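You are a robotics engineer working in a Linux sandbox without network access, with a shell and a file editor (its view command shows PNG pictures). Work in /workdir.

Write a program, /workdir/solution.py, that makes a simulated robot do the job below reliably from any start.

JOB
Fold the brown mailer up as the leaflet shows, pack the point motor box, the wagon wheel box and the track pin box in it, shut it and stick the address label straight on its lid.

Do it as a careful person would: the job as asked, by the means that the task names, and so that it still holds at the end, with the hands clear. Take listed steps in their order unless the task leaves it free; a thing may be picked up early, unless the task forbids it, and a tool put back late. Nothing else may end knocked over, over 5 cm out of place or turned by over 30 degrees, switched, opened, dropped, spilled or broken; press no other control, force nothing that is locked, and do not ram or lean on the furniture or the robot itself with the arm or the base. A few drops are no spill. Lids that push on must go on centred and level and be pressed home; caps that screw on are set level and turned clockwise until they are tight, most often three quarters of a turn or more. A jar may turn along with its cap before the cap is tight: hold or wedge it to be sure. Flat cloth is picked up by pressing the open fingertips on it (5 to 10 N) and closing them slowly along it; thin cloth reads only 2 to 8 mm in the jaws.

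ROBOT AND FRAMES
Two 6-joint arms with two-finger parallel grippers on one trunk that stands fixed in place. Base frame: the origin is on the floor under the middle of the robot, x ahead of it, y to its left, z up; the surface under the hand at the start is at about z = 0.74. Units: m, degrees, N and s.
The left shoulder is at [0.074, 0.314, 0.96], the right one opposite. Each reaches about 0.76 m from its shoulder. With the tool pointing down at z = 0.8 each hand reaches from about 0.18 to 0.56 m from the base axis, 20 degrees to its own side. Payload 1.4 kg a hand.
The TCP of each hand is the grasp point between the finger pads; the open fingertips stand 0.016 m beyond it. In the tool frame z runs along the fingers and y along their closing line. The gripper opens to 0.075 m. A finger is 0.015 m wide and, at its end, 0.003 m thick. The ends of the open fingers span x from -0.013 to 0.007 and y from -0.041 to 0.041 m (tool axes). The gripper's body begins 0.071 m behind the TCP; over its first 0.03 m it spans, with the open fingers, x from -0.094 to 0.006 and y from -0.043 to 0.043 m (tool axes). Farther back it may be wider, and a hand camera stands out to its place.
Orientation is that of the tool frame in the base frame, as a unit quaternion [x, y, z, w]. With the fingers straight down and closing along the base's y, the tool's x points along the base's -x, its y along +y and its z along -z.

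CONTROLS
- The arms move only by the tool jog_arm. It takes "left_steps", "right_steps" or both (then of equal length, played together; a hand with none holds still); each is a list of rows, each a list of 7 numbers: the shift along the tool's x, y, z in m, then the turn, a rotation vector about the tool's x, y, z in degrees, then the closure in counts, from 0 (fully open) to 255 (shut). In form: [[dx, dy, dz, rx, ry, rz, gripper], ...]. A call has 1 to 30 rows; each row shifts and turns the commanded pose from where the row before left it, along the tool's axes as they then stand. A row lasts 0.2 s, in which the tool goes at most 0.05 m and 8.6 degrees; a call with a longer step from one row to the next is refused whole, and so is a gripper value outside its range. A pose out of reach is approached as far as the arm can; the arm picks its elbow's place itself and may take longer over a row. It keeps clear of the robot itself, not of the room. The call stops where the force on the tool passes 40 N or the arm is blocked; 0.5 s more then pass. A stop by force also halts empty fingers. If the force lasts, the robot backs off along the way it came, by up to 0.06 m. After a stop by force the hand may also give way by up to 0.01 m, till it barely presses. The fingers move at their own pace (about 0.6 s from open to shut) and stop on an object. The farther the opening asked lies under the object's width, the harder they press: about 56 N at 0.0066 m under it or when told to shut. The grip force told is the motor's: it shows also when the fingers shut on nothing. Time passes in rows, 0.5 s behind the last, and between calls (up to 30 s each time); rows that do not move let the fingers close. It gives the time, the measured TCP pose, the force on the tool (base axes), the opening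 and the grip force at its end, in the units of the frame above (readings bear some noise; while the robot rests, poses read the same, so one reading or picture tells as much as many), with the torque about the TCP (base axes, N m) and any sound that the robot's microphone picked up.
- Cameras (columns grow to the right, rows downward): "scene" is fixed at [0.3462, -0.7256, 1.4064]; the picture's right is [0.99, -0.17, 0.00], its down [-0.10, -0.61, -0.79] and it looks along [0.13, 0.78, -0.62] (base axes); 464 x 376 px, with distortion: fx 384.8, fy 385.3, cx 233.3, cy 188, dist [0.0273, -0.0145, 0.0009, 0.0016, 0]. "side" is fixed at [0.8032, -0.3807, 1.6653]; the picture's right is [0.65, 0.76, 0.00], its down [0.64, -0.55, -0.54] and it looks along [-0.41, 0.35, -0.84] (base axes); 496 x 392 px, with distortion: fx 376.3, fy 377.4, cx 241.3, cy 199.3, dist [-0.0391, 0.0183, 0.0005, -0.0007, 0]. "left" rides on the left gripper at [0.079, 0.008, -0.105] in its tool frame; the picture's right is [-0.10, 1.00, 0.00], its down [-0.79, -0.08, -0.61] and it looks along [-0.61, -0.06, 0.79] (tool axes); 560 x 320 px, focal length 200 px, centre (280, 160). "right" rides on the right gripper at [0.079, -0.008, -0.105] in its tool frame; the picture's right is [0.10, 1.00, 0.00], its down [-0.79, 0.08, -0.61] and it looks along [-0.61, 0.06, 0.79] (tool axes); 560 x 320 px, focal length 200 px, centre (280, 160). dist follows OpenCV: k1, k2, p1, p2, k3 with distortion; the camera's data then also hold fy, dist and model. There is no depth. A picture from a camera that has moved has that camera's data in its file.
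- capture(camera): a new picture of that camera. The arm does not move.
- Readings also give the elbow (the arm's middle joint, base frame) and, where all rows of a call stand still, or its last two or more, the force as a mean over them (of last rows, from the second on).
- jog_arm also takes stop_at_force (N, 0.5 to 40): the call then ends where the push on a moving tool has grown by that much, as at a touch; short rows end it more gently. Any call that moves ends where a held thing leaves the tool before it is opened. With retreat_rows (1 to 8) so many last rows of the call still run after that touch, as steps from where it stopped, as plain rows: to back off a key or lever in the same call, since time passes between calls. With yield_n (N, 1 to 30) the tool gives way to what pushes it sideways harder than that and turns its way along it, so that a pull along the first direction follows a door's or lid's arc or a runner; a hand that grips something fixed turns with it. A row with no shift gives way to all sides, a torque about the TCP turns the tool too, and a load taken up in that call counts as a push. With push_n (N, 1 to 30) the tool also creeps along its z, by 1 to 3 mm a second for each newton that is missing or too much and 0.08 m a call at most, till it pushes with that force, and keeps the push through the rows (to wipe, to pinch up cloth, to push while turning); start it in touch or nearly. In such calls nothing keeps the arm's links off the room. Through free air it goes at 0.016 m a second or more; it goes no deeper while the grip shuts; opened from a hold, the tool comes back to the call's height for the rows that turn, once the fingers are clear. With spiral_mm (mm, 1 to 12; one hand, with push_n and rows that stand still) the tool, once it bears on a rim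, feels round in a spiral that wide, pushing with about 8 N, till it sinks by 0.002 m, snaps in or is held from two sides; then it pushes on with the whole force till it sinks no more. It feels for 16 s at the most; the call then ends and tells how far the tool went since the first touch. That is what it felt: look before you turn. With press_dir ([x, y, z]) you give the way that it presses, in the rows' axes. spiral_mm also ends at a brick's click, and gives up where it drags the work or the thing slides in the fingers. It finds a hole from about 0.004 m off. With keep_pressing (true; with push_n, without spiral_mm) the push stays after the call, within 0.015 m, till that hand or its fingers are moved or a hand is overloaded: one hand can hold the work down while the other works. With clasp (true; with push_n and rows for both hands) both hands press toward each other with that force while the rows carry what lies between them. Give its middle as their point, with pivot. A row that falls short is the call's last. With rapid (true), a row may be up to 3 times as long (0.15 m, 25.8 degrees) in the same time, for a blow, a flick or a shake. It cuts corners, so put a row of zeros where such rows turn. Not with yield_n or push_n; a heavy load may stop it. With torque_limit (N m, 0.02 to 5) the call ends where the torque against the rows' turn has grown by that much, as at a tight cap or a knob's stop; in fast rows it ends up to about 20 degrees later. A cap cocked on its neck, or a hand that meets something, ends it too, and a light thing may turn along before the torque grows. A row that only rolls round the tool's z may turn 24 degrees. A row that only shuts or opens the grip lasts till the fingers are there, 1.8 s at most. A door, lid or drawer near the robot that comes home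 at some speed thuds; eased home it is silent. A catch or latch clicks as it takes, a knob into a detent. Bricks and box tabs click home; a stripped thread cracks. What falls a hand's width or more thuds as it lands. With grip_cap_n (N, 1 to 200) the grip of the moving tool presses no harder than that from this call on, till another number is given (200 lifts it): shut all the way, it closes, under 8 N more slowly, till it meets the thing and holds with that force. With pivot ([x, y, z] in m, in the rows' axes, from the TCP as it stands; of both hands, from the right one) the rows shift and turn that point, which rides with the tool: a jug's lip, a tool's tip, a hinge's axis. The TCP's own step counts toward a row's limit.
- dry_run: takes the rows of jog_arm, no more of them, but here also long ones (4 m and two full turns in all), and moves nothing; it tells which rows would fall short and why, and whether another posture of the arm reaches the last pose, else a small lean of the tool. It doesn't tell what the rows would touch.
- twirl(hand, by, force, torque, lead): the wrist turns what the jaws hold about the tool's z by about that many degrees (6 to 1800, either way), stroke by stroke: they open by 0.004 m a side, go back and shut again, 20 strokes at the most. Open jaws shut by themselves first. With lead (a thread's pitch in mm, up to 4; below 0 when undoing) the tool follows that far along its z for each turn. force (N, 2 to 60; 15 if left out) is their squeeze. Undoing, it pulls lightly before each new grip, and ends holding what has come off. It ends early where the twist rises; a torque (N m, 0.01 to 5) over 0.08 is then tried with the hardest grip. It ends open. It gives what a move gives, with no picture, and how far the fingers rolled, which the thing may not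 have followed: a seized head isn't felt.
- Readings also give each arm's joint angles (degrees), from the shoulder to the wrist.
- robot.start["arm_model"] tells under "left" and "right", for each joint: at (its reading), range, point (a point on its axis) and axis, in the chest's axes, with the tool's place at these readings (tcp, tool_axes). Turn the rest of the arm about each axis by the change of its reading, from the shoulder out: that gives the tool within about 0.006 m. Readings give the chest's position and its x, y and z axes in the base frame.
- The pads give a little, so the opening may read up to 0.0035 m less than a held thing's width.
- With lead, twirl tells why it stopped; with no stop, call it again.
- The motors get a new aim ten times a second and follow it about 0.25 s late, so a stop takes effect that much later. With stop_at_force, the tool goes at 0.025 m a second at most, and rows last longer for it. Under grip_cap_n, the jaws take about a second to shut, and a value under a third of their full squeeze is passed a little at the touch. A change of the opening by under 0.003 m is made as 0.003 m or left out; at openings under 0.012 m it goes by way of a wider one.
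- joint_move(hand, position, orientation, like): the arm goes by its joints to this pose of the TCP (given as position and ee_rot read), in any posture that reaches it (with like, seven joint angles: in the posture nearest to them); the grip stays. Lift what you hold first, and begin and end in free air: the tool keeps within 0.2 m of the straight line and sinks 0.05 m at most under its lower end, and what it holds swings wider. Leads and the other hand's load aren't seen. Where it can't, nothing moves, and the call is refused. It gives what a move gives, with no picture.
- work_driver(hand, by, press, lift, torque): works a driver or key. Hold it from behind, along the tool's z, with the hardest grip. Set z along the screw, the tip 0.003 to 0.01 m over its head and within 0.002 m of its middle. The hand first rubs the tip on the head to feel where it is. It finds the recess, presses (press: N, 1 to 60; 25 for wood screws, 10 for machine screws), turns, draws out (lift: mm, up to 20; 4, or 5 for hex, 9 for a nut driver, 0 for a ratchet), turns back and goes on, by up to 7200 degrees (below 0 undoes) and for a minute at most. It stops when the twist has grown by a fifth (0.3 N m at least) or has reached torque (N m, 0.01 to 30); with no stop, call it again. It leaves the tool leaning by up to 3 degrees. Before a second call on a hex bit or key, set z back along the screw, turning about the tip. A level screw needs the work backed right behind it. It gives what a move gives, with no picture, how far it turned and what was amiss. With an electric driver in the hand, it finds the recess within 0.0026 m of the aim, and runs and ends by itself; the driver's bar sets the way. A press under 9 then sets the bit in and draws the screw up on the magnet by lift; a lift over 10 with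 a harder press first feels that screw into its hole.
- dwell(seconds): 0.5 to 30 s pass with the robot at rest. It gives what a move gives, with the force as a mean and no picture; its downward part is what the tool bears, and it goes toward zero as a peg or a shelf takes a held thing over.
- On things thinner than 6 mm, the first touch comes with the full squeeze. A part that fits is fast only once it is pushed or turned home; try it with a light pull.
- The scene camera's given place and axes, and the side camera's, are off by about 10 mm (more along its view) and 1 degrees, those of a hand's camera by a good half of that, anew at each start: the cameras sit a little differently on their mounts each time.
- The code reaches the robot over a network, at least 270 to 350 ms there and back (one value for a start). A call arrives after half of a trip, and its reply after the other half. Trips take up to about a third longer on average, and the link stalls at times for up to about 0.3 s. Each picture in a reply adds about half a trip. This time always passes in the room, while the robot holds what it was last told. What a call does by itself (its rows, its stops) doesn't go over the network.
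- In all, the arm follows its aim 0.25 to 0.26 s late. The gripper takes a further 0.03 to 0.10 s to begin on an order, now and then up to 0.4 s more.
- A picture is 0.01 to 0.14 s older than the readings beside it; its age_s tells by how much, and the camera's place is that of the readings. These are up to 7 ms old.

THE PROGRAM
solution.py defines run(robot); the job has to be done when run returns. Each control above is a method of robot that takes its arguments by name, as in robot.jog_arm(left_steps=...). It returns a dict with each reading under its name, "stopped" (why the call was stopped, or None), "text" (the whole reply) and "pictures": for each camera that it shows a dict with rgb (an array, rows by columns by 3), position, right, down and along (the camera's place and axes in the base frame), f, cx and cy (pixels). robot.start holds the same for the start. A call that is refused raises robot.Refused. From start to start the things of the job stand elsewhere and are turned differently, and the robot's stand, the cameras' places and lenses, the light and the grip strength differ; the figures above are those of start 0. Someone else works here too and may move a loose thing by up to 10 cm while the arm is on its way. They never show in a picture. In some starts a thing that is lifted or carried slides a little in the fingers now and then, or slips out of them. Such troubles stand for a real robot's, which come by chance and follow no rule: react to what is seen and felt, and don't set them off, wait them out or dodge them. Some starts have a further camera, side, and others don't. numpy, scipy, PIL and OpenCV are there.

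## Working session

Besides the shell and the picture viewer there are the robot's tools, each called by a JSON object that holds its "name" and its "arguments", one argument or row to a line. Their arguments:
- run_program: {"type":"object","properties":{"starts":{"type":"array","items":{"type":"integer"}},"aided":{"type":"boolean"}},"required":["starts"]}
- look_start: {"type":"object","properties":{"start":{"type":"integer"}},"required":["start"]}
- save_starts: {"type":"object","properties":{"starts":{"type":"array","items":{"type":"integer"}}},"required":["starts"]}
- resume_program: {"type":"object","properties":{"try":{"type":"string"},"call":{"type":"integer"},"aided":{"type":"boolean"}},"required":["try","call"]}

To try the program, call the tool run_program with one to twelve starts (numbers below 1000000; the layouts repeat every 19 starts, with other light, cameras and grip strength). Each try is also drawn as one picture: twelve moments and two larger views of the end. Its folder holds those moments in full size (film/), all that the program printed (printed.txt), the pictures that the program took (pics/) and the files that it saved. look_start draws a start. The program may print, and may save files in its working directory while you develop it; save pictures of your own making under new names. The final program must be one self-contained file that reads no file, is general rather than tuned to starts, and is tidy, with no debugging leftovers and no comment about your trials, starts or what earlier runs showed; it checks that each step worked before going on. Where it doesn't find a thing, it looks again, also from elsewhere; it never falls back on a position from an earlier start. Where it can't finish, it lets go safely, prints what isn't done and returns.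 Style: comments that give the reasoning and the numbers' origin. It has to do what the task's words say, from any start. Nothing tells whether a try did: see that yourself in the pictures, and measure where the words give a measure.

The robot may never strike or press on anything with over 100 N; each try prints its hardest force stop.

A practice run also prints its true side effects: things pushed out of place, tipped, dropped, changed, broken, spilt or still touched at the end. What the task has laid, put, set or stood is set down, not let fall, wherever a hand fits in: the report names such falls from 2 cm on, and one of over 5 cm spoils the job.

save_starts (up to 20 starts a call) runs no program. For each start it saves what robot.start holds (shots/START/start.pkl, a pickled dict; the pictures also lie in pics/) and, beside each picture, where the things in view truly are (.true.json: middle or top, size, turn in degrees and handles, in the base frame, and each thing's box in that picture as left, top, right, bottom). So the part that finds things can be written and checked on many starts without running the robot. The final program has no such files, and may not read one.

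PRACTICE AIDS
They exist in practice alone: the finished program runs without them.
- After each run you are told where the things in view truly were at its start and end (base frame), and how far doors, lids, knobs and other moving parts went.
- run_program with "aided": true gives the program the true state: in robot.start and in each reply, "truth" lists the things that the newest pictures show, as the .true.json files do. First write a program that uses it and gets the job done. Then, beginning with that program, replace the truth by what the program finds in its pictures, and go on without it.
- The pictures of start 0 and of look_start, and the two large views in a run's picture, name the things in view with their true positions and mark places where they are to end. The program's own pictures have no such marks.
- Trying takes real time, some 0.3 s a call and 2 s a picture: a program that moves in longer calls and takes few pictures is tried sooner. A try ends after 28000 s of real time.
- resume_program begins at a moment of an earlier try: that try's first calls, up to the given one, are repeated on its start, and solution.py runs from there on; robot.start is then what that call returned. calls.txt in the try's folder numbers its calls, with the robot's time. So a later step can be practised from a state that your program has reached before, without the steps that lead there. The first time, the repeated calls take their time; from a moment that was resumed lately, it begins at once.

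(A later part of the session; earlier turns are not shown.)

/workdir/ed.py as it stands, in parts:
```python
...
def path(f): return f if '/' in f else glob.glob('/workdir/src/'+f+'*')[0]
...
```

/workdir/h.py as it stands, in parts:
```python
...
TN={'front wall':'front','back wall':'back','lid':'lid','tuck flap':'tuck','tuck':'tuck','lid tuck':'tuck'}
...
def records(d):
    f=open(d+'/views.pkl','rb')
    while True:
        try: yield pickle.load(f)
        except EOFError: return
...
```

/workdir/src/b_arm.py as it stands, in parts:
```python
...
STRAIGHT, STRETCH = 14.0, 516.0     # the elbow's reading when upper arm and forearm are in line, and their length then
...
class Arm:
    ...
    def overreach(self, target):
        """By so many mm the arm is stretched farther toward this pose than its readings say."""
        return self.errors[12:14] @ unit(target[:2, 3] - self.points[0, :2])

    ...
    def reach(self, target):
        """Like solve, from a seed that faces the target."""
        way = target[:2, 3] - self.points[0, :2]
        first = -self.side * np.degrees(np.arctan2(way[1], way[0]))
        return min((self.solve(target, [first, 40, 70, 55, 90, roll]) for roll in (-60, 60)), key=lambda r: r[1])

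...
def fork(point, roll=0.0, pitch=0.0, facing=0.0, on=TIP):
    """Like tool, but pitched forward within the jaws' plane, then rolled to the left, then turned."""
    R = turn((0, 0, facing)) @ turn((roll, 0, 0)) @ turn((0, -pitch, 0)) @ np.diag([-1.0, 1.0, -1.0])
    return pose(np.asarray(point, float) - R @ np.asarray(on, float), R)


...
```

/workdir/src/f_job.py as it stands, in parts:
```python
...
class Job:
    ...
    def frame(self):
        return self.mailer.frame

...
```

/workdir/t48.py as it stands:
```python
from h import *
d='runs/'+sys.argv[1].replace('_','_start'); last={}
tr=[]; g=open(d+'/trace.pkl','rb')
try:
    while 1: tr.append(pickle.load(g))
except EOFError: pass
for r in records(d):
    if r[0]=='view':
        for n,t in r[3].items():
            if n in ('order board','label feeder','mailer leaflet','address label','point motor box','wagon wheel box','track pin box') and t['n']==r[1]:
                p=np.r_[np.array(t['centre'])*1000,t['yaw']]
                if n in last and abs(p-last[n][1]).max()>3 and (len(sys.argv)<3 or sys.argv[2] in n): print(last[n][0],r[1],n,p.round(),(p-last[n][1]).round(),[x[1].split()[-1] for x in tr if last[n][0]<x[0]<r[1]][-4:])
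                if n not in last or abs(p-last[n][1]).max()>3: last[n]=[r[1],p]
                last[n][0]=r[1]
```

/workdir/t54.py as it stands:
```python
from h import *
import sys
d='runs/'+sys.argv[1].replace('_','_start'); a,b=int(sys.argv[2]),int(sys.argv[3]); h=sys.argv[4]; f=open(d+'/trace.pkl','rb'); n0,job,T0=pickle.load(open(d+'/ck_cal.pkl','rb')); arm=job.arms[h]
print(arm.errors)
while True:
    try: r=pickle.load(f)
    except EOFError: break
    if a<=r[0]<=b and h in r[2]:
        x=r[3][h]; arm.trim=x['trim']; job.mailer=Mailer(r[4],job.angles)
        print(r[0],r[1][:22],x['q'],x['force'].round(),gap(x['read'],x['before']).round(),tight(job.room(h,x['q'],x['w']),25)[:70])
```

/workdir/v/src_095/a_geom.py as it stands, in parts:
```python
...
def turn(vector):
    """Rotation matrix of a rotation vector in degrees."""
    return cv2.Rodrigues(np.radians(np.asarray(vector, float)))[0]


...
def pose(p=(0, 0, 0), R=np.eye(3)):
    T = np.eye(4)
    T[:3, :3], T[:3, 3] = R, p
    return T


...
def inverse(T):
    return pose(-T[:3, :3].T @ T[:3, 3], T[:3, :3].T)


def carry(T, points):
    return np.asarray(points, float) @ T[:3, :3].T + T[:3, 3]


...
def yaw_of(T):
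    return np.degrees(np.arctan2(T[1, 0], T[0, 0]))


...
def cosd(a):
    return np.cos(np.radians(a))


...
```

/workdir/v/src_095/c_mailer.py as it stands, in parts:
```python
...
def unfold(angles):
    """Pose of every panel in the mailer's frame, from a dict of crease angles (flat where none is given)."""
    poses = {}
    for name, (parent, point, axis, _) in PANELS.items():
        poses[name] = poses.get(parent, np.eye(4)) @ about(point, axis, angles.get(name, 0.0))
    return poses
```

```bash
cd /workdir && for s in 57 58 59 60 61 64 67 72 73 74; do echo "== $s"; ./lg 095_$s tuck shut 60 | cut -c1-150 | grep -v "^CHECK\|bias\|bear" | head -28; done
```

```text
== 57
[719] approach 1v 0.89/117 moved[-2.6 -0.6 -0 ] e[-0 4 -0]
[731] look 3v 0.77/381 e[2 2 -0] lid=55/55 tuck=82/82
 steer 0 51.2 [10 -0.8 2.6] [-26.8 14.9]
[736] look 4v 0.77/466 moved[3.3 1.1 -1.4] e[1 3 -1] lid=56/54 tuck=103/103
 steer 0 39.0 [15.3 -3.4 6.1] [-6.3 -0.1]
[740] look 3v 0.82/408 moved[3.4 -0.6 -1 ] e[2 2 -1] lid=46/45 tuck=116/117
 steer 0 37.8 [6.3 -1.1 0.9] [9.6 12.5]
[745] look 4v 0.72/421 e[1 3 -1] lid=62/62 tuck=113/124
[752] approach 1v 0.80/194 moved[-4.2 -1.4 0.7] e[0 2 -0] tuck=90/96
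[768] check 4v 0.76/736 e[1 2 0] lid=89/91 tuck=88/88
== 58
[813] approach 1v 0.88/107 moved[5.9 0.7 -0.2] e[7 -3 -0] 
[820] approach 1v 0.76/81 moved[-7.3 -2.3 0.2] e[1 -6 -0] 
[828] look 3v 0.78/288 moved[2.9 -0.3 0.2] e[4 -6 0] lid=55/55 tuck=82/82
 steer 0 50.9 [8.8 -0.7 2.7] [-26.5 14.7]
[833] look 4v 0.76/362 moved[4.1 -0.1 -1.1] e[3 -6 1] lid=56/53 tuck=104/105
 steer 0 38.8 [12.2 -2.1 6.2] [-4.5 -0.3]
[837] look 3v 0.74/273 e[3 -5 0] lid=44/42 tuck=120/120
 steer 0 38.2 [4.9 -1.2 0.2] [14.4 15.8]
[842] look 4v 0.74/350 e[3 -6 0] lid=62/60 tuck=119/128
[849] approach 1v 0.79/177 e[2 -5 0] lid=86/81 tuck=90/98
[863] check 4v 0.76/911 e[3 -5 0] lid=88/91 tuck=88/88
== 59
[812] approach 1v 0.85/100 e[6 -1 -0]
[822] approach 4v 0.78/286 moved[-33.5 3.3 -9.4] e[3 -3 0] 
[833] look 4v 0.75/208 moved[9.2 -1.8 0.9] e[1 -2 1] lid=59/55 tuck=74/72
 steer 0 44.5 [5.1 -0.3 1.4] [-34.5 12.7]
[838] look LOST {'lid': 56, 'tuck': 59}
 !! shutting the lid: the mailer is not to be seen in the shape expected
 STOP 844 stopped in row 14 (right hand): the arm was blocked; the commanded pose is now the measured one
[848] check 2v 0.87/588 moved[16.9 -6.4 -2.3] e[1 -2 1] lid=45/45 tuck=40/40
[850] approach 1v 0.94/111 e[1 -3 0]
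[867] look 4v 0.77/217 e[3 -4 -0] lid=56/54 tuck=80/82
 steer 0 49.5 [11.7 -1.6 2.1] [-28.4 14.6]
[872] look 4v 0.58/179 moved[3.7 0.6 -1.1] e[-1 -2 -0] lid=58/56 tuck=114/96
 steer 0 31.8 [-3.1 -1.2 3 ] [6.3 -8.8]
[876] look 3v 0.74/172 moved[5.3 -3.1 -1.2] e[3 -4 -0] lid=70/69 tuck=87/87
 !! shutting the lid: the flap's tip does not get inside the front wall
[884] check 2v 0.80/489 moved[-8.5 6.3 -2.5] e[4 -3 0] lid=54/54 tuck=57/56
[886] approach 1v 0.94/117 e[2 -1 -0]
[901] look 4v 0.74/213 e[4 -2 -1] lid=55/55 tuck=81/82
 steer 0 50.5 [8.8 -6 1.9] [-27.5 15.4]
[906] look 4v 0.73/209 moved[2.9 0.9 -1.2] e[2 -0 0] lid=57/54 tuck=102/102
 steer 0 37.1 [13.6 -10.5 6.5] [-6.8 -2.4]
[911] look 4v 0.67/191 moved[6.1 -0.9 -2.7] e[3 -1 -0] lid=49/47 tuck=105/113
 steer 0 31.9 [15.7 -14.7 2.6] [-3.1 13.2]
[916] look 4v 0.72/214 e[3 -0 0] lid=46/44 tuck=119/124
 steer 0 31.7 [6.9 -10.7 -0.4] [12.9 12.7]
[921] look 4v 0.75/238 e[2 -1 0] lid=64/62 tuck=115/130
[928] approach 1v 0.85/212 e[-0 -1 1] tuck=90/96
[944] check 4v 0.79/622 e[0 1 1] lid=90/91 tuck=87/88
== 60
[831] look 4v 0.80/295 e[1 2 -0] lid=56/54 tuck=83/83
 steer 0 46.8 [7.1 -0.2 1.1] [-26.1 13 ]
[836] look 4v 0.70/246 moved[4.1 1 -1.5] e[-1 2 0] lid=41/53 tuck=113/101
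 steer 0 58.0 [-0.5 -1.4 0.8] [7.5 23.9]
[841] look 4v 0.78/346 e[0 2 -0] lid=69/67 tuck=105/107
[861] check 4v 0.80/568 e[2 2 0] lid=89/92 tuck=90/88
== 61
[769] approach 1v 0.89/90 e[-0 1 0]
[776] approach 2v 0.84/228 e[0 1 -0]
[784] look 3v 0.79/403 e[0 -0 -0] lid=54/53 tuck=84/84
 steer 0 52.7 [7.6 0.3 0.2] [-22.9 18.3]
[789] look 4v 0.70/447 moved[3.8 1.6 -0.6] e[0 1 0] lid=54/52 tuck=117/110
 steer 0 42.9 [-2.6 -0.6 1.5] [11.3 0.7]
[793] look 3v 0.77/466 e[-0 -0 0] lid=62/60 tuck=115/116
[800] approach 1v 0.75/186 e[2 0 -0] lid=86/80 tuck=90/98
[814] check 4v 0.76/559 e[1 -1 -1] lid=89/91 tuck=90/88
== 64
[756] approach 1v 0.89/114 moved[-2.9 -0.8 0.3] e[-1 -1 -0]
[771] look 3v 0.74/359 moved[2.9 -0.9 -0.5] e[3 -2 -0] lid=53/53 tuck=84/84
 steer 0 55.0 [7.9 -1 1.5] [-23.1 19.1]
[776] look 4v 0.80/459 e[1 -1 0] lid=54/53 tuck=111/112
 steer 0 44.3 [9.8 -2.7 3.8] [3.9 0.9]
[781] look 4v 0.67/363 e[3 -1 -0] lid=45/43 tuck=111/122
 steer 0 43.6 [14.5 -2.9 -1.5] [5.4 18 ]
[786] look 4v 0.71/365 e[2 -2 -0] lid=42/41 tuck=125/130
 steer 0 51.8 [6.5 -3 -0.5] [21.5 17.4]
[791] look 4v 0.78/422 moved[-3.7 0.4 0.3] e[1 -2 -0] lid=55/54 tuck=107/135
 !! shutting the lid: the flap's tip does not get inside the front wall
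[799] check 2v 0.86/563 moved[-3.8 3.4 -1.9] e[2 -3 0] lid=40/40 tuck=82/80
[801] approach 1v 0.91/96 e[0 -2 -0]
[812] look 4v 0.68/378 e[2 -2 -0] lid=42/42 tuck=102/102
 steer 0 58.0 [-8.2 1 -7.7] [-3.3 29.7]
[817] look 4v 0.77/485 e[1 -2 -1] lid=48/47 tuck=121/122
 steer 0 58.0 [-2.5 -0.7 -3.2] [15.9 9.5]
[822] look 4v 0.76/479 e[2 -2 -0] lid=62/61 tuck=124/124
[829] approach 1v 0.86/188 e[3 0 -0] tuck=90/97
[842] check 4v 0.82/901 e[3 -1 -1] lid=89/91 tuck=90/88
== 67
[769] look 3v 0.78/364 e[0 -1 1] lid=54/55 tuck=82/81
 steer 0 53.0 [10.2 0.1 0.5] [-26.1 18.7]
[774] look 4v 0.67/403 moved[3 1.6 -0.5] e[-1 -1 0] lid=57/54 tuck=116/103
 steer 0 37.3 [-2 -1.3 1.7] [9.6 -5.5]
[779] look 4v 0.77/464 e[-1 -2 1] lid=64/64 tuck=113/112
[786] approach 1v 0.91/188 e[-0 -1 0]
[800] check 4v 0.79/557 e[-0 -2 0] lid=88/91 tuck=90/88
== 72
[736] approach 1v 0.95/131 moved[-3.4 -0.8 0 ] e[-1 2 -1]
[742] approach 2v 0.74/111 moved[2.6 -0.7 -1 ] e[2 2 -1]
[749] look 4v 0.72/263 e[1 1 0] lid=56/54 tuck=84/84
 steer 0 48.8 [8.3 0.7 3.3] [-23.9 11.8]
[754] look 4v 0.57/222 moved[4.1 0.1 -1.1] e[1 1 0] lid=44/54 tuck=104/102
 steer 0 58.0 [16.2 -0.7 2.1] [-2 24.6]
[759] look 4v 0.66/305 e[1 2 0] lid=52/51 tuck=121/127
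 steer 0 52.9 [10.7 -2.6 0.9] [15.8 2.7]
[764] look 4v 0.68/297 e[1 0 0] lid=56/55 tuck=121/135
 steer 0 47.7 [11 -4.3 -2.3] [15.1 -4.9]
[769] look 4v 0.68/285 e[1 1 -0] lid=59/58 tuck=115/138
 steer 0 43.9 [17.6 -4.7 -4.1] [8.6 -9 ]
[774] look 4v 0.72/264 moved[0.3 -3.5 0.8] e[1 2 -0] lid=57/56 tuck=116/143
 LAG 780 left [13 -13 11 -4 -3 -1] [0 1 13] [34 48 61 53 83 33]
[784] approach LOST {'Rinner': 85, 'lid': 21, 'Rwing': 51, 'Lwing': 50, 'tuck': 172}
 !! shutting the lid: the mailer is not to be seen in the shape expected
[791] check LOST {'lid': 0, 'Rwing': 50, 'Lwing': 50, 'tuck': 103}
 !! shutting the lid: the mailer is not to be seen in the shape expected
[795] check LOST {'lid': 0, 'Lwing': 50, 'tuck': 103}
 !! shutting the lid: the mailer is not to be seen in the shape expected
[799] check LOST {'lid': 0, 'Lwing': 50, 'tuck': 103}
 !! shutting the lid: the mailer is not to be seen in the shape expected
[803] check LOST {'lid': 0, 'Lwing': 50, 'tuck': 103}
 !! shutting the lid: the mailer is not to be seen in the shape expected
lib.Defeat: shutting the lid

== 73
[839] look 4v 0.74/277 e[0 -2 -1] lid=59/56 tuck=80/80
 steer 0 45.2 [9.1 -1.6 3.2] [-28.2 9.7]
[843] look 3v 0.61/157 moved[4.7 0.2 -1 ] e[0 -1 0] lid=55/55 tuck=93/89
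 steer 0 37.9 [16.9 -3.3 5.8] [-15 8.6]
[848] look 4v 0.70/255 moved[3.2 -0.7 -1.1] e[0 -2 -1] lid=55/52 tuck=105/115
 steer 0 25.0 [24 -4.1 4.3] [-3.1 2.5]
[853] look 4v 0.76/297 e[1 -3 0] lid=42/39 tuck=123/125
 steer 0 26.2 [8 -0.3 -0.8] [19.1 18.1]
[858] look 4v 0.76/281 e[1 -3 -0] lid=64/62 tuck=114/134
[865] approach 1v 0.91/204 moved[-5.4 0.5 0.8] e[2 -1 -0]
[878] check 4v 0.77/500 e[1 -2 -0] lid=89/91 tuck=90/88
== 74
[843] approach 1v 0.79/103 e[-0 -1 0]
[851] approach 2v 0.72/199 moved[-15 -0 -5.6] e[2 -3 1]
[853] approach 1v 0.87/107 e[-1 -5 1]
[859] look 3v 0.80/286 moved[15.1 -0.7 0.5] e[0 -2 0] lid=56/55 tuck=73/72
 steer 0 55.4 [4.6 -0.6 -1.6] [-33.1 23.8]
[863] look 3v 0.76/283 moved[7.8 0 -0.7] e[1 -1 0] lid=57/56 tuck=84/83
 steer 0 46.5 [11 -2.7 2.2] [-24.5 10 ]
[868] look 4v 0.74/344 moved[4.2 -0.2 -1.4] e[0 -2 1] lid=57/54 tuck=102/102
 steer 0 34.3 [16.2 -4.6 5.1] [-6.2 0 ]
[873] look 4v 0.77/347 e[0 -2 1] lid=44/42 tuck=120/119
 steer 0 33.9 [6.2 -2.7 -0.4] [15.4 16.6]
[878] look 4v 0.76/342 e[0 -1 0] lid=63/62 tuck=123/123
[885] approach 1v 0.81/191 e[2 -1 0] tuck=90/96
[900] check 4v 0.78/894 e[1 -1 0] lid=89/91 tuck=90/88
```

```bash
cd /workdir && grep -n "CORNER =" -A1 src/*.py; cat > t60.py <<'EOF'
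from h import *
import sys
def felt(job_frame,now,w,lid):
    M=inverse(job_frame)@now
    pts=np.array([(8,0,16),(-2,0,16),(8,0,-13),(-27,0,-13)],float)
    a=carry(M,pts+(0,w/2,0)); b=carry(M,pts-(0,w/2,0))
    P=unfold({'back':90,'lid':0})['lid']; u=carry(inverse(P),a)-(LID_X,0,CARD/2)
    L=np.degrees(np.arctan2(u[:,2],u[:,0])+np.arcsin(1.5/np.hypot(u[:,0],u[:,2]))); rl=np.hypot(u[:,0],u[:,2])
    P=unfold({'back':90,'lid':lid,'tuck':0})['tuck']; u=carry(inverse(P),b)-(TUCK_X,0,CARD/2)
    T=np.degrees(np.arctan2(u[:,2],u[:,0])+np.arcsin(1.5/np.hypot(u[:,0],u[:,2]))); rt=np.hypot(u[:,0],u[:,2])
    return L,rl,T,rt
for d in sorted(glob.glob('runs/09[45]_start*')):
    if not os.path.exists(d+'/ck_tuck.pkl'): continue
    tr=[]; f=open(d+'/trace.pkl','rb')
    while True:
        try: tr.append(pickle.load(f))
        except EOFError: break
    recs=[]
    for r in records(d):
        if r[0]=='see': recs.append([r,None])
        elif recs and recs[-1][1] is None: recs[-1][1]=r[3]
    print(d[-11:])
    for i,(r,T) in enumerate(recs):
        if r[3][1].get('lid')!=(34,76): continue
        t=[x for x in tr if x[0]<=r[1]][-1]; a=t[3]['left']
        F=recs[i+1][0][2].frame if i+1<len(recs) else r[2].frame
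        A={TN[n]:x['now'] for n,x in T.items() if n in TN and 'now' in x}
        L,rl,Tk,rt=felt(F,a['now'],a['w'],A['lid'])
        print('  ',r[1],f"lid {A['lid']:.0f} felt {L[:2].max():.0f} r{rl[:2].mean():.0f} | tuck {A['tuck']:.0f} felt {Tk[:2].max():.0f} r{rt[Tk[:2].argmax()]:.0f}  w{a['w']:.0f} g{a['g']:.0f}",a['force'].round(), f"back {A['back']:.0f}")
EOF
python3 t60.py 2>&1 | cut -c1-110 | head -130
```

```text
src/i_pack.py:5:CORNER = np.array([8.0, 0.0, 16.0])     # the fingertip's lowest corner when the hand is pitched forward
src/i_pack.py-6-
094_start44
Traceback (most recent call last):
  File "/workdir/t60.py", line 24, in <module>
    if r[3][1].get('lid')!=(34,76): continue
       ^^^^^^^^^^^^^^^^^^^^^^^^^^^
ValueError: The truth value of an array with more than one element is ambiguous. Use a.any() or a.all()
```

```bash
cd /workdir && sed -i "s/if r\[3\]\[1\].get('lid')!=(34,76)/if tuple(r[3][1].get('lid',()))!=(34,76)/" t60.py && python3 t60.py 2>&1 | cut -c1-110 | head -130
```

```text
094_start44
   926 lid 54 felt 52 r79 | tuck 83 felt 84 r53  w69 g1 [-1. -1.  1.] back 90
   930 lid 54 felt 50 r76 | tuck 103 felt 106 r43  w55 g1 [-3.  1.  1.] back 91
   935 lid 61 felt 62 r79 | tuck 112 felt 112 r39  w42 g3 [ 1. -0.  2.] back 91
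   941 lid 68 felt 69 r76 | tuck 112 felt 113 r33  w39 g3 [-2.  2.  5.] back 91
094_start47
   1031 lid 56 felt 54 r78 | tuck 82 felt 83 r51  w68 g0 [-1. -0.  1.] back 91
   1035 lid 55 felt 51 r75 | tuck 102 felt 105 r43  w57 g1 [-2. -0.  2.] back 91
   1040 lid 51 felt 49 r80 | tuck 111 felt 113 r36  w43 g3 [-2.  1.  2.] back 91
   1045 lid 42 felt 42 r75 | tuck 121 felt 121 r35  w38 g1 [-5.  2.  2.] back 91
   1050 lid 62 felt 62 r68 | tuck 129 felt 126 r36  w40 g2 [ 0. -0.  4.] back 91
094_start49
   759 lid 56 felt 53 r80 | tuck 77 felt 80 r50  w69 g0 [-2.  3.  2.] back 90
   764 lid 57 felt 54 r79 | tuck 86 felt 90 r39  w55 g1 [-1. -0.  2.] back 91
   768 lid 51 felt 47 r78 | tuck 102 felt 109 r29  w43 g1 [-5.  2.  1.] back 91
   773 lid 48 felt 46 r73 | tuck 117 felt 123 r31  w38 g2 [-2.  0.  2.] back 91
   778 lid 38 felt 37 r71 | tuck 125 felt 130 r32  w36 g2 [-5.  3.  2.] back 91
   783 lid 66 felt 66 r68 | tuck 127 felt 130 r31  w36 g3 [-1.  0.  6.] back 91
094_start50
   777 lid 56 felt 53 r77 | tuck 82 felt 84 r50  w68 g1 [-0. -1.  1.] back 90
   782 lid 55 felt 52 r77 | tuck 97 felt 101 r38  w52 g1 [-1.  1.  2.] back 91
   787 lid 51 felt 45 r72 | tuck 122 felt 123 r53  w55 g0 [ 0. -1.  0.] back 91
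   791 lid 58 felt 59 r69 | tuck 127 felt 126 r46  w41 g2 [ 1. -1.  3.] back 91
   796 lid 59 felt 61 r67 | tuck 129 felt 128 r44  w39 g3 [-1.  0.  5.] back 91
   801 lid 61 felt 64 r67 | tuck 132 felt 130 r41  w36 g3 [-2.  1.  5.] back 91
094_start51
   845 lid 55 felt 53 r78 | tuck 81 felt 84 r51  w68 g0 [-1. -0.  1.] back 91
   850 lid 55 felt 52 r76 | tuck 97 felt 102 r41  w54 g1 [-1. -1.  2.] back 91
   855 lid 47 felt 43 r74 | tuck 117 felt 123 r35  w41 g1 [-4.  2.  1.] back 91
   860 lid 63 felt 64 r68 | tuck 125 felt 128 r36  w37 g4 [-2.  2.  5.] back 91
094_start52
   735 lid 54 felt 53 r79 | tuck 82 felt 83 r53  w69 g1 [-2. -0.  2.] back 91
   739 lid 54 felt 51 r75 | tuck 102 felt 104 r43  w55 g1 [ 0. -1.  1.] back 91
   744 lid 45 felt 45 r78 | tuck 115 felt 116 r41  w43 g1 [-5.  1.  1.] back 91
   749 lid 61 felt 63 r71 | tuck 125 felt 120 r43  w43 g2 [-2.  1.  3.] back 91
094_start56
   804 lid 55 felt 52 r79 | tuck 82 felt 83 r51  w69 g0 [-0. -1.  1.] back 91
   808 lid 56 felt 52 r77 | tuck 95 felt 101 r38  w53 g1 [-2. -1.  1.] back 91
   813 lid 47 felt 47 r82 | tuck 105 felt 108 r33  w40 g1 [-5.  3.  1.] back 91
   818 lid 46 felt 45 r76 | tuck 116 felt 117 r31  w39 g2 [-0. -1.  2.] back 91
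   823 lid 44 felt 44 r71 | tuck 124 felt 126 r32  w36 g1 [-0. -0.  4.] back 91
   828 lid 63 felt 63 r70 | tuck 125 felt 125 r34  w37 g3 [-2.  0.  4.] back 91
095_start57
   728 lid 55 felt 54 r79 | tuck 82 felt 83 r52  w68 g0 [-1. -1.  2.] back 91
   732 lid 54 felt 51 r75 | tuck 103 felt 105 r43  w55 g1 [-2.  0.  2.] back 91
   737 lid 45 felt 45 r76 | tuck 117 felt 119 r40  w42 g1 [-4.  2.  2.] back 91
   741 lid 62 felt 64 r69 | tuck 124 felt 124 r42  w40 g3 [-3.  1.  7.] back 91
095_start58
   825 lid 55 felt 54 r79 | tuck 82 felt 84 r53  w68 g1 [-1. -0.  2.] back 91
   829 lid 54 felt 51 r76 | tuck 105 felt 105 r43  w54 g1 [-1.  1.  1.] back 91
   834 lid 42 felt 41 r76 | tuck 120 felt 122 r42  w42 g1 [-4.  2.  2.] back 91
   838 lid 60 felt 62 r69 | tuck 128 felt 126 r44  w40 g3 [-2.  1.  6.] back 91
095_start59
   829 lid 55 felt 53 r85 | tuck 72 felt 77 r52  w68 g0 [ 1. -2.  1.] back 91
   834 lid 57 felt 44 r76 | tuck 59 felt 100 r23  w54 g1 [-2.  1.  0.] back 91
   863 lid 54 felt 54 r80 | tuck 82 felt 82 r53  w69 g1 [-0.  1.  2.] back 91
   868 lid 56 felt 52 r76 | tuck 96 felt 100 r39  w54 g1 [-2.  0.  2.] back 91
   873 lid 69 felt 70 r87 | tuck 87 felt 86 r28  w39 g2 [ 1. -0.  3.] back 91
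   897 lid 55 felt 53 r79 | tuck 82 felt 83 r53  w69 g1 [ 1. -0.  1.] back 91
   902 lid 54 felt 52 r75 | tuck 102 felt 105 r43  w55 g1 [-1.  0.  2.] back 91
   907 lid 47 felt 47 r79 | tuck 113 felt 114 r36  w41 g1 [-4.  1.  1.] back 91
   912 lid 44 felt 44 r71 | tuck 124 felt 126 r35  w37 g1 [-1.  1.  4.] back 91
   917 lid 62 felt 64 r66 | tuck 130 felt 130 r39  w38 g3 [0. 1. 1.] back 91
095_start60
   827 lid 54 felt 51 r78 | tuck 83 felt 85 r50  w68 g1 [-1. -0.  3.] back 91
   832 lid 54 felt 51 r78 | tuck 102 felt 105 r37  w49 g1 [-2.  0.  1.] back 91
   837 lid 67 felt 68 r79 | tuck 107 felt 109 r32  w40 g3 [-2.  2.  1.] back 91
095_start61
   781 lid 53 felt 51 r78 | tuck 84 felt 86 r52  w69 g1 [-0.  0.  2.] back 90
   785 lid 52 felt 47 r76 | tuck 110 felt 112 r44  w54 g1 [-2. -1.  2.] back 91
   790 lid 60 felt 62 r76 | tuck 116 felt 116 r41  w42 g3 [-1. -0.  4.] back 91
095_start64
   768 lid 53 felt 52 r80 | tuck 84 felt 84 r54  w68 g1 [-2.  1.  2.] back 91
   772 lid 53 felt 48 r75 | tuck 112 felt 113 r46  w55 g1 [-1.  0.  2.] back 91
   777 lid 43 felt 43 r77 | tuck 122 felt 121 r46  w44 g0 [-3.  2.  2.] back 91
   782 lid 41 felt 41 r67 | tuck 130 felt 130 r53  w44 g1 [-1. -1.  1.] back 91
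   787 lid 54 felt 56 r65 | tuck 135 felt 134 r50  w40 g3 [0. 0. 4.] back 91
   808 lid 42 felt 44 r76 | tuck 103 felt 101 r67  w69 g0 [ 1. -1.  1.] back 91
   813 lid 47 felt 49 r75 | tuck 122 felt 121 r62  w53 g1 [1. 0. 1.] back 91
   818 lid 61 felt 64 r72 | tuck 124 felt 122 r42  w40 g3 [-1.  0.  1.] back 91
095_start67
   766 lid 55 felt 53 r80 | tuck 81 felt 83 r52  w68 g0 [-0.  0.  2.] back 91
   770 lid 54 felt 49 r75 | tuck 103 felt 108 r42  w56 g1 [-3.  0.  2.] back 91
   775 lid 64 felt 65 r79 | tuck 112 felt 112 r36  w39 g4 [1. 1. 3.] back 91
095_start72
   745 lid 54 felt 52 r75 | tuck 84 felt 88 r52  w69 g1 [-1. -0.  2.] back 91
   750 lid 54 felt 50 r76 | tuck 102 felt 108 r40  w52 g0 [-1. -1.  2.] back 91
   755 lid 51 felt 41 r65 | tuck 127 felt 131 r54  w55 g0 [-0. -1.  0.] back 91
   760 lid 55 felt 56 r62 | tuck 135 felt 136 r51  w40 g3 [-0.  0.  3.] back 91
   765 lid 58 felt 59 r58 | tuck 139 felt 140 r49  w37 g2 [-1.  0.  5.] back 91
   770 lid 56 felt 58 r53 | tuck 144 felt 144 r54  w37 g3 [ 0. -0.  3.] back 91
095_start73
   835 lid 56 felt 53 r78 | tuck 80 felt 83 r48  w68 g1 [-1.  1.  2.] back 91
   840 lid 55 felt 53 r80 | tuck 89 felt 94 r36  w51 g2 [-2. -1.  2.] back 91
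   844 lid 52 felt 47 r75 | tuck 115 felt 120 r30  w41 g1 [-3.  0.  4.] back 91
   849 lid 39 felt 38 r72 | tuck 125 felt 127 r30  w36 g1 [-4.  2.  1.] back 91
   854 lid 62 felt 62 r66 | tuck 134 felt 134 r33  w35 g3 [-0.  1.  6.] back 91
095_start74
   856 lid 55 felt 54 r88 | tuck 72 felt 75 r55  w69 g0 [ 1. -1.  1.] back 91
   860 lid 56 felt 54 r81 | tuck 83 felt 86 r48  w63 g1 [-2.  0.  2.] back 91
   864 lid 54 felt 51 r76 | tuck 102 felt 107 r39  w50 g1 [-1. -0.  1.] back 91
   869 lid 42 felt 41 r76 | tuck 121 felt 124 r36  w37 g1 [-5.  2.  1.] back 91
   874 lid 62 felt 62 r70 | tuck 123 felt 125 r39  w39 g3 [-2.  1.  4.] back 91
```

```bash
cd /workdir && cat tr.py; python3 tr.py 095_59 790 845 | cut -c1-190; python3 t48.py 095_59 | tail -20 | cut -c1-160
```

```text
"""tr RUN_START a b [w]: trace of calls (tip in the mailer's frame, or base with w)"""
import sys
from h import *
d='runs/'+sys.argv[1].replace('_','_start'); a,b=int(sys.argv[2]),int(sys.argv[3]); f=open(d+'/trace.pkl','rb'); rs=[]
try:
    while 1: rs.append(pickle.load(f))
except EOFError: pass
I=lambda v:'['+' '.join('%d'%round(x) for x in v)+']'
for r,nx in zip(rs,rs[1:]+rs[-1:]):
    n,who,hs,A,F,heard,st=r
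    if a<=n<=b:
        F=np.eye(4) if F is None or len(sys.argv)>4 else F; s=f'{n} {who}'
        for h in HANDS:
            x=A[h]; y=nx[3][h]
            if h in hs: s+=f" {h[0]}{I(carry(inverse(F)@x['now'],TIP))} F{I(x['force'])} w{x['w']:.0f} g{x['g']:.0f} lead{I(gap(x['read']@pose(TIP),y['bias']@y['before']@pose(TIP)))}"
            elif np.linalg.norm(x['force'])>4: s+=f" ({h[0]} F{I(x['force'])})"
        print(s,heard or '',(st or '')[:50])
791 approach:170 crease_tuck:74 r[53 -32 113] F[2 0 0] w0 g41 lead[1 1 1 0 0 0]  
792 settle:380 approach:171 r[54 -31 113] F[-2 -1 -1] w0 g41 lead[1 1 2 0 -1 0]  
793 settle:380 approach:171 r[54 -31 112] F[-2 1 0] w0 g41 lead[1 2 4 0 0 0]  
794 settle:380 approach:171 r[55 -31 115] F[-1 -1 0] w0 g41 lead[0 3 3 0 0 0]  
795 crease_tuck:75 insist:274 r[40 -32 99] F[1 0 -2] w0 g41 lead[0 3 5 0 0 0]  
796 settle:380 crease_tuck:76 r[40 -29 102] F[0 -1 -1] w0 g42 lead[0 2 4 0 0 0]  
797 settle:380 crease_tuck:76 r[39 -30 101] F[2 2 0] w0 g41 lead[0 1 4 0 0 0]  
798 travel:129 approach:164 l[-42 104 192] F[0 0 0] w40 g0 lead[-2 -1 0 0 0 0]  
800 approach:170 crease_tuck:79 l[-45 103 189] F[0 0 0] w40 g0 lead[-1 -1 0 0 0 0]  
801 settle:380 approach:171 l[-46 102 189] F[1 -1 1] w40 g0 lead[-1 -1 1 0 0 -1]  
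802 crease_tuck:81 insist:274 l[-57 62 178] F[-1 1 2] w10 g1 lead[-1 0 0 0 0 0]  
803 grasp:383 pinch:387 l[-58 62 178] F[0 0 0] w2 g55 lead[-1 0 0 0 0 0]  
804 crease_tuck:84 insist:274 l[-57 62 158] F[1 -1 0] w2 g55 lead[-1 -1 1 0 0 0]  
805 grasp:383 release:236 l[-57 62 159] F[0 0 0] w25 g0 lead[-1 -1 0 0 0 0]  
806 release:237 crease_tuck:85 l[-55 102 159] F[1 -1 -2] w25 g0 lead[-2 0 1 0 0 0]  
807 crease_tuck:86 insist:274 r[59 -33 117] F[1 1 0] w0 g42 lead[3 3 7 1 -1 1]  
810 travel:129 travel:125 l[-159 378 210] F[0 0 0] w25 g0 lead[-1 1 1 0 0 0]  
811 travel:129 approach:164 r[72 -23 88] F[-2 -1 0] w0 g41 lead[-1 4 5 1 0 0]  
813 approach:170 tuck_in:151 r[68 -23 85] F[1 0 -2] w0 g41 lead[3 4 9 1 -2 0]  
814 settle:380 approach:171 r[76 -18 102] F[0 1 0] w0 g42 lead[-2 3 1 0 0 0]  
815 settle:380 approach:171 r[70 -18 93] F[0 0 1] w0 g41 lead[-1 2 2 0 0 0]  
816 settle:380 approach:171 r[69 -19 91] F[1 -1 1] w0 g41 lead[1 2 4 1 0 0]  
817 tuck_in:152 close:203 r[65 -17 72] F[-3 -1 0] w0 g41 lead[-8 0 -2 -1 2 0]  
818 travel:129 approach:164 l[-31 17 189] F[-1 0 0] w58 g0 lead[0 -2 -1 0 0 0]  
823 travel:129 approach:164 l[-31 16 185] F[3 -2 1] w58 g0 lead[0 -1 3 -1 0 -1]  
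825 approach:170 tuck_in:155 l[-31 17 185] F[0 0 0] w58 g0 lead[0 -2 3 0 0 0]  
826 settle:380 approach:171 l[-29 15 189] F[0 1 -1] w58 g0 lead[-1 -1 2 0 0 0]  
827 settle:380 approach:171 l[-30 16 190] F[-1 1 -1] w58 g0 lead[-2 -1 0 0 1 0]  
828 settle:380 approach:171 l[-31 16 189] F[1 0 0] w58 g0 lead[-2 -2 0 0 1 0]  
829 tuck_in:158 close:203 l[-33 13 116] F[1 -2 1] w68 g0 lead[4 -1 1 0 -1 0]  
834 tuck_in:148 tuck_in:161 l[-21 13 124] F[-2 1 0] w54 g1 lead[3 0 0 0 -1 0]  
839 let_go:248 insist:269 l[-21 11 125] F[-1 0 0] w68 g0 lead[-1 0 -1 0 0 0]  
840 let_go:255 insist:269 l[-27 20 167] F[0 -1 -1] w68 g0 lead[-1 0 1 0 0 0]  
841 let_go:248 insist:269 r[86 -5 66] F[-2 0 0] w14 g0 lead[-2 3 3 0 0 0]  
842 let_go:255 insist:269 r[101 -4 92] F[1 1 -2] w14 g0 lead[6 4 11 1 -2 0]  
843 travel:129 park:158 l[-193 357 209] F[-1 -1 -1] w68 g0 lead[-1 -1 1 0 0 0]  
844 travel:129 park:158 r[-99 -479 205] F[0 0 -1] w14 g0 lead[0 0 0 0 0 0]  stopped in row 14 (right hand): the arm was blocke
845 let_go:260 insist:269 r[-91 -476 279] F[0 -2 0] w14 g0 lead[-2 1 -1 0 0 0]  
833 835 track pin box [494. -19. 784.  77.] [23. -8.  0. -1.] ['tuck_in:161']
838 847 wagon wheel box [479. -22. 768. -13.] [-7.  1.  0. -1.] ['park:158', 'park:158', 'insist:269', 'park:158']
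838 847 track pin box [487. -19. 784.  76.] [-7.  0.  0. -1.] ['park:158', 'park:158', 'insist:269', 'park:158']
838 848 point motor box [472. -21. 751. -13.] [-7.  1.  0. -1.] ['park:158', 'park:158', 'insist:269', 'park:158']
867 869 point motor box [477. -22. 751. -15.] [ 5. -1.  0. -2.] ['tuck_in:161']
867 869 wagon wheel box [484. -23. 768. -15.] [ 5. -1.  0. -2.] ['tuck_in:161']
867 869 track pin box [491. -20. 784.  74.] [ 4. -1.  0. -2.] ['tuck_in:161']
872 883 track pin box [484. -17. 784.  71.] [-7.  3.  0. -3.] ['insist:269', 'insist:269', 'park:158', 'park:158']
876 892 point motor box [470. -18. 751. -18.] [-7.  4.  0. -3.] ['approach:171', 'approach:171', 'close:203', 'approach:164']
876 892 wagon wheel box [476. -20. 768. -18.] [-8.  3.  0. -3.] ['approach:171', 'approach:171', 'close:203', 'approach:164']
901 903 point motor box [474. -19. 751. -20.] [ 4. -1.  0. -2.] ['tuck_in:161']
901 903 wagon wheel box [480. -20. 768. -20.] [ 4.  0.  0. -2.] ['tuck_in:161']
903 904 track pin box [488. -18. 784.  69.] [ 4. -1.  0. -2.] []
906 908 point motor box [478. -19. 751. -22.] [ 4.  0.  0. -2.] ['tuck_in:161']
906 908 wagon wheel box [485. -21. 768. -22.] [ 5. -1.  0. -2.] ['tuck_in:161']
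906 908 track pin box [492. -19. 784.  67.] [ 4. -1.  0. -2.] ['tuck_in:161']
957 964 address label [ 402. -408.  886.  -81.] [-50.  -7.  71.   0.] ['peel_label:57', 'peel_label:57', 'peel_label:58', 'stick_label:117']
966 969 address label [ 455.  -27.  883. -111.] [ 53. 381.  -3. -30.] ['travel:125', 'approach:164']
969 980 address label [ 463.  -34.  823. -110.] [  8.  -7. -60.   1.] ['lay_label:80', 'lay_label:80', 'stick_label:118', 'approach:164']
981 993 address label [ 460.  -33.  814. -110.] [-3.  1. -9.  0.] ['stick_label:118', 'lay_label:87', 'travel:125', 'approach:164']
```

```bash
cd /workdir && python3 tr.py 095_74 836 853 | cut -c1-190; python3 tr.py 095_57 716 768 | cut -c1-190
```

```text
836 grasp:383 release:236 l[-54 62 161] F[-1 0 0] w25 g0 lead[-1 0 -2 0 0 0]  
837 release:237 crease_tuck:85 l[-53 99 158] F[1 1 -1] w25 g0 lead[-2 0 0 0 -1 0]  
838 crease_tuck:86 insist:274 r[58 -34 115] F[2 1 -1] w0 g38 lead[5 4 3 0 -1 0]  
841 travel:129 travel:125 l[-149 375 209] F[0 -1 -1] w25 g0 lead[0 2 1 1 0 0]  
842 travel:129 approach:164 r[72 -21 97] F[0 1 0] w0 g39 lead[-2 2 -3 0 1 0]  
844 approach:170 tuck_in:151 r[72 -21 93] F[0 0 -1] w0 g38 lead[-1 2 1 0 0 0]  
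845 settle:380 approach:171 r[69 -20 91] F[1 0 -1] w0 g39 lead[1 3 3 0 -1 0]  
846 settle:380 approach:171 r[73 -18 96] F[-1 0 0] w0 g38 lead[-1 2 1 0 0 0]  
847 settle:380 approach:171 r[70 -19 94] F[2 2 0] w0 g38 lead[1 2 0 0 0 0]  
848 tuck_in:152 close:203 r[60 -19 67] F[-1 -1 0] w0 g39 lead[-3 2 2 0 1 0]  
849 travel:129 approach:164 l[-25 17 194] F[-2 2 -1] w58 g0 lead[-3 -1 -4 0 0 0]  
852 travel:129 approach:164 l[-25 16 192] F[-2 1 -1] w58 g0 lead[-2 -1 -1 0 0 -1]  
717 travel:129 travel:125 l[-155 371 208] F[0 0 0] w25 g0 lead[0 2 2 0 0 0]  
718 travel:129 approach:164 r[72 -25 95] F[0 0 0] w0 g43 lead[-1 6 -2 1 1 0]  
720 approach:170 tuck_in:151 r[72 -25 92] F[-2 -1 -1] w0 g42 lead[0 6 1 1 0 1]  
721 settle:380 approach:171 r[72 -19 97] F[-2 0 0] w0 g42 lead[-1 6 -1 1 0 1]  
722 settle:380 approach:171 r[71 -18 94] F[-2 1 0] w0 g42 lead[-1 6 -1 0 0 1]  
723 tuck_in:152 close:203 r[58 -19 67] F[-2 -1 0] w0 g42 lead[-1 7 0 0 0 1]  
724 travel:129 approach:164 l[-29 15 188] F[-2 2 0] w58 g0 lead[-1 0 1 0 0 0]  
726 approach:170 tuck_in:155 l[-28 15 188] F[-1 1 0] w58 g0 lead[-2 1 1 0 0 -1]  
727 settle:380 approach:171 l[-30 15 189] F[-2 0 0] w58 g0 lead[-2 1 1 0 0 0]  
728 tuck_in:158 close:203 l[-36 17 112] F[-1 -1 2] w68 g0 lead[6 -1 6 0 -2 0]  
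732 tuck_in:148 tuck_in:161 l[-21 17 113] F[-2 0 2] w55 g1 lead[11 -2 9 -1 -3 0]  
737 tuck_in:148 tuck_in:161 l[-12 16 123] F[-4 2 2] w42 g1 lead[11 -3 7 -1 -3 -1]  
741 tuck_in:148 tuck_in:166 l[-23 13 97] F[-3 1 7] w40 g3 lead[-3 2 -1 0 0 0]  
746 tuck_in:169 close:203 r[82 -73 107] F[0 0 -1] w0 g42 lead[1 5 1 0 0 1]  
747 tuck_in:170 close:203 l[-41 12 99] F[-1 0 3] w75 g1 lead[-11 5 -4 1 3 0]  
748 travel:129 park:158 r[-228 -556 213] F[0 -1 1] w0 g42 lead[4 2 -3 0 0 1]  
749 tuck_in:174 close:203 l[-48 12 82] F[-2 0 3] w75 g0 lead[-9 5 -2 1 2 0]  
750 lift:231 tuck_in:176 l[-50 12 104] F[2 -1 0] w75 g0 lead[-1 1 4 0 0 0]  
751 travel:129 approach:164 l[-36 -1 109] F[-2 1 0] w0 g43 lead[-1 1 1 0 0 0]  
753 approach:170 press_lid:184 l[-38 0 106] F[2 -1 0] w0 g43 lead[0 0 4 0 0 0]  
754 settle:380 approach:171 l[-37 -1 110] F[0 1 -1] w0 g43 lead[-1 1 4 0 0 0]  
755 settle:380 approach:171 l[-39 1 110] F[1 -1 -1] w0 g43 lead[0 0 4 0 0 0]  
756 settle:380 approach:171 l[-37 -1 113] F[-1 2 0] w0 g44 lead[-1 1 1 0 0 0]  
757 press_lid:185 close:204 l[-38 0 81] F[-1 0 3] w0 g43 lead[-1 0 -1 0 0 0]  
758 bear:344 press_lid:186 l[-38 0 79] F[-1 1 3] w0 g44 lead[0 0 -1 0 0 0]  
759 bear:344 press_lid:186 l[-38 0 76] F[-1 0 3] w0 g43 lead[0 0 -1 0 0 0]  
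760 bear:344 press_lid:186 l[-38 0 74] F[0 0 4] w0 g43 lead[0 0 -1 0 0 0]  
761 bear:344 press_lid:186 l[-38 0 71] F[-1 2 2] w0 g43 lead[0 0 -1 0 0 0]  
762 bear:344 press_lid:186 l[-38 0 70] F[-1 1 6] w0 g43 lead[-1 0 -2 0 0 0]  
763 bear:344 press_lid:186 l[-38 0 70] F[1 1 8] w0 g43 lead[0 0 -3 0 0 0]  
764 lift:231 press_lid:189 l[-38 -1 95] F[-1 0 -1] w0 g43 lead[-1 0 4 0 0 0]  
```

```bash
cd /workdir && python3 t54.py 095_59 811 817 right | cut -c1-200; python3 t54.py 095_74 842 848 right | cut -c1-200; python3 t54.py 095_57 718 723 right | cut -c1-200; python3 - <<'EOF'
import pickle,numpy as np
from h import *
for s in (57,58,59,60,61,64,67,72,73,74):
    n,job,T=pickle.load(open(f'runs/095_start{s}/ck_tuck.pkl','rb')); a=job.arms['right']
    B_=job.frame @ pose((HALF_X + 4, -22, 64), turn((0, 10, 0))) @ fork((0, 0, 0), 0, 52, 90, CORNER)
    q,m=a.reach(B_); print(s,job.frame[:2,3].round(),round(yaw_of(job.frame)),q.round(),round(m,1),'over',round(a.overreach(B_),1), 'spare',round(STRETCH*(1-cosd((q[2]-14)/2))-a.overreach(B_),1))
EOF
```

```text
[  0.    0.5  -0.2  -3.3   0.4  -3.4   0.   -0.   -0.    0.2   0.    0.1 -14.4  -0.2  -0.8   0.2  -0.6   0.   -2.9  -4.3   0.2   0.    0.3  -0.1]
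811 travel:129 approach:16 [ 16.   72.5  29.5  69.5  39.  -58.1] [-2. -1.  0.] [-16.   4.  38. -21. -10.   6.] 
813 approach:170 tuck_in:1 [ 15.8  76.9  21.4  74.7  38.4 -58. ] [ 1.  0. -2.] [ 0.  5.  7.  1. -2.  0.] 
814 settle:380 approach:17 [ 16.   73.8  24.1  71.5  37.8 -58.4] [ 0.  1. -0.] [ -8.  -5. -17.  -2.   4.  -1.] 
815 settle:380 approach:17 [ 16.1  75.4  22.7  73.2  37.9 -58.3] [0. 0. 1.] [ 6.  0.  8.  1. -2. -0.] 
816 settle:380 approach:17 [ 16.1  76.9  20.2  74.9  37.9 -58.2] [ 1. -1.  1.] [ 1.  0.  2.  0. -1.  0.] 
817 tuck_in:152 close:203 [ 16.2  69.7  39.6  61.1  37.  -58.4] [-3. -1.  0.] [ 6. -2. 23. -1.  1. -0.] 
[-0.2  1.  -0.3 -1.6 -2.3 -1.4  0.   0.  -0.   0.3  0.1 -0.1 -6.9 -7.7 -3.7 -0.3 -1.5 -0.1 -4.5 -2.9  0.1  0.4 -0.3 -0. ]
842 travel:129 approach:16 [ 18.2  74.4  23.7  70.4  40.6 -60.1] [ 0.  1. -0.] [-17.   0.  28. -22. -10.   4.] 
844 approach:170 tuck_in:1 [ 18.1  74.7  23.8  70.9  40.2 -60.1] [ 0. -0. -1.] [ 1.  4. -0.  0. -0. -0.] 
845 settle:380 approach:17 [ 18.2  76.8  20.   73.5  40.2 -59.9] [ 1.  0. -1.] [ 3. -1.  2.  0. -1.  0.] 
846 settle:380 approach:17 [ 18.3  73.4  25.9  69.1  40.1 -59.9] [-1. -0. -0.] [-3. -2. -5. -1.  2. -0.] 
847 settle:380 approach:17 [ 18.2  76.6  19.5  73.8  40.1 -59.9] [ 2.  2. -0.] [ 3.  1.  2.  0. -1.  0.] 
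848 tuck_in:152 close:203 [ 18.6  69.   41.3  59.3  39.9 -59.6] [-1. -1.  0.] [11.  0. 27. -0. -0. -0.] 
[-0.5  1.1  0.1  1.9 -2.   0.5  0.  -0.   0.1  0.3  0.1 -0.   9.6 -0.  -3.2 -0.2 -1.3 -0.2 -1.4 -2.7  0.5 -0.4 -0.3  0.2]
718 travel:129 approach:16 [ 18.1  58.5  54.6  49.7  41.  -59.4] [ 0. -0.  0.] [-13.  11.  31. -21.  -9.   4.] 
720 approach:170 tuck_in:1 [ 18.   58.1  55.9  49.3  40.7 -59.4] [-2. -1. -1.] [ 3.  6.  0.  0. -0.  0.] 
721 settle:380 approach:17 [ 18.4  58.3  54.6  49.9  40.3 -59.1] [-2. -0. -0.] [-0. -5. -4. -1.  0. -0.] 
722 settle:380 approach:17 [ 18.5  58.7  54.7  49.7  39.9 -59.3] [-2.  1.  0.] [ 1. -1.  3. -0. -0. -0.] 
723 tuck_in:152 close:203 [ 18.9  57.5  63.3  42.4  39.9 -58.7] [-2. -1. -0.] [13. -1. 27. -0. -1. -0.] 
57 [465.  -7.] -1 [ 19.  58.  62.  43.  40. -59.] 0.0 over 8.3 spare 35.4
58 [458.  -9.] -5 [ 18.  60.  60.  47.  40. -51.] 0.0 over -20.2 spare 61.5
59 [470. -13.] -2 [ 17.  67.  45.  58.  38. -57.] 0.0 over -12.7 spare 31.5
60 [476. -11.] 0 [ 18.  63.  52.  49.  40. -63.] 0.0 over 7.4 spare 21.2
61 [479. -13.] -2 [ 18.  61.  56.  45.  40. -62.] 0.0 over 7.8 spare 26.8
64 [477. -18.] -4 [ 16.  63.  52.  51.  38. -55.] 0.0 over -8.7 spare 37.4
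67 [473. -16.] -1 [ 17.  67.  46.  56.  38. -62.] 0.0 over -9.1 spare 29.0
72 [476. -11.] -2 [ 17.  66.  47.  54.  37. -62.] 0.0 over -5.0 spare 26.1
73 [472. -11.] -3 [ 17.  62.  55.  48.  37. -59.] 0.0 over -4.3 spare 36.3
74 [472.  -6.] 0 [ 19.  70.  39.  60.  40. -59.] 0.0 over -9.8 spare 22.5
```

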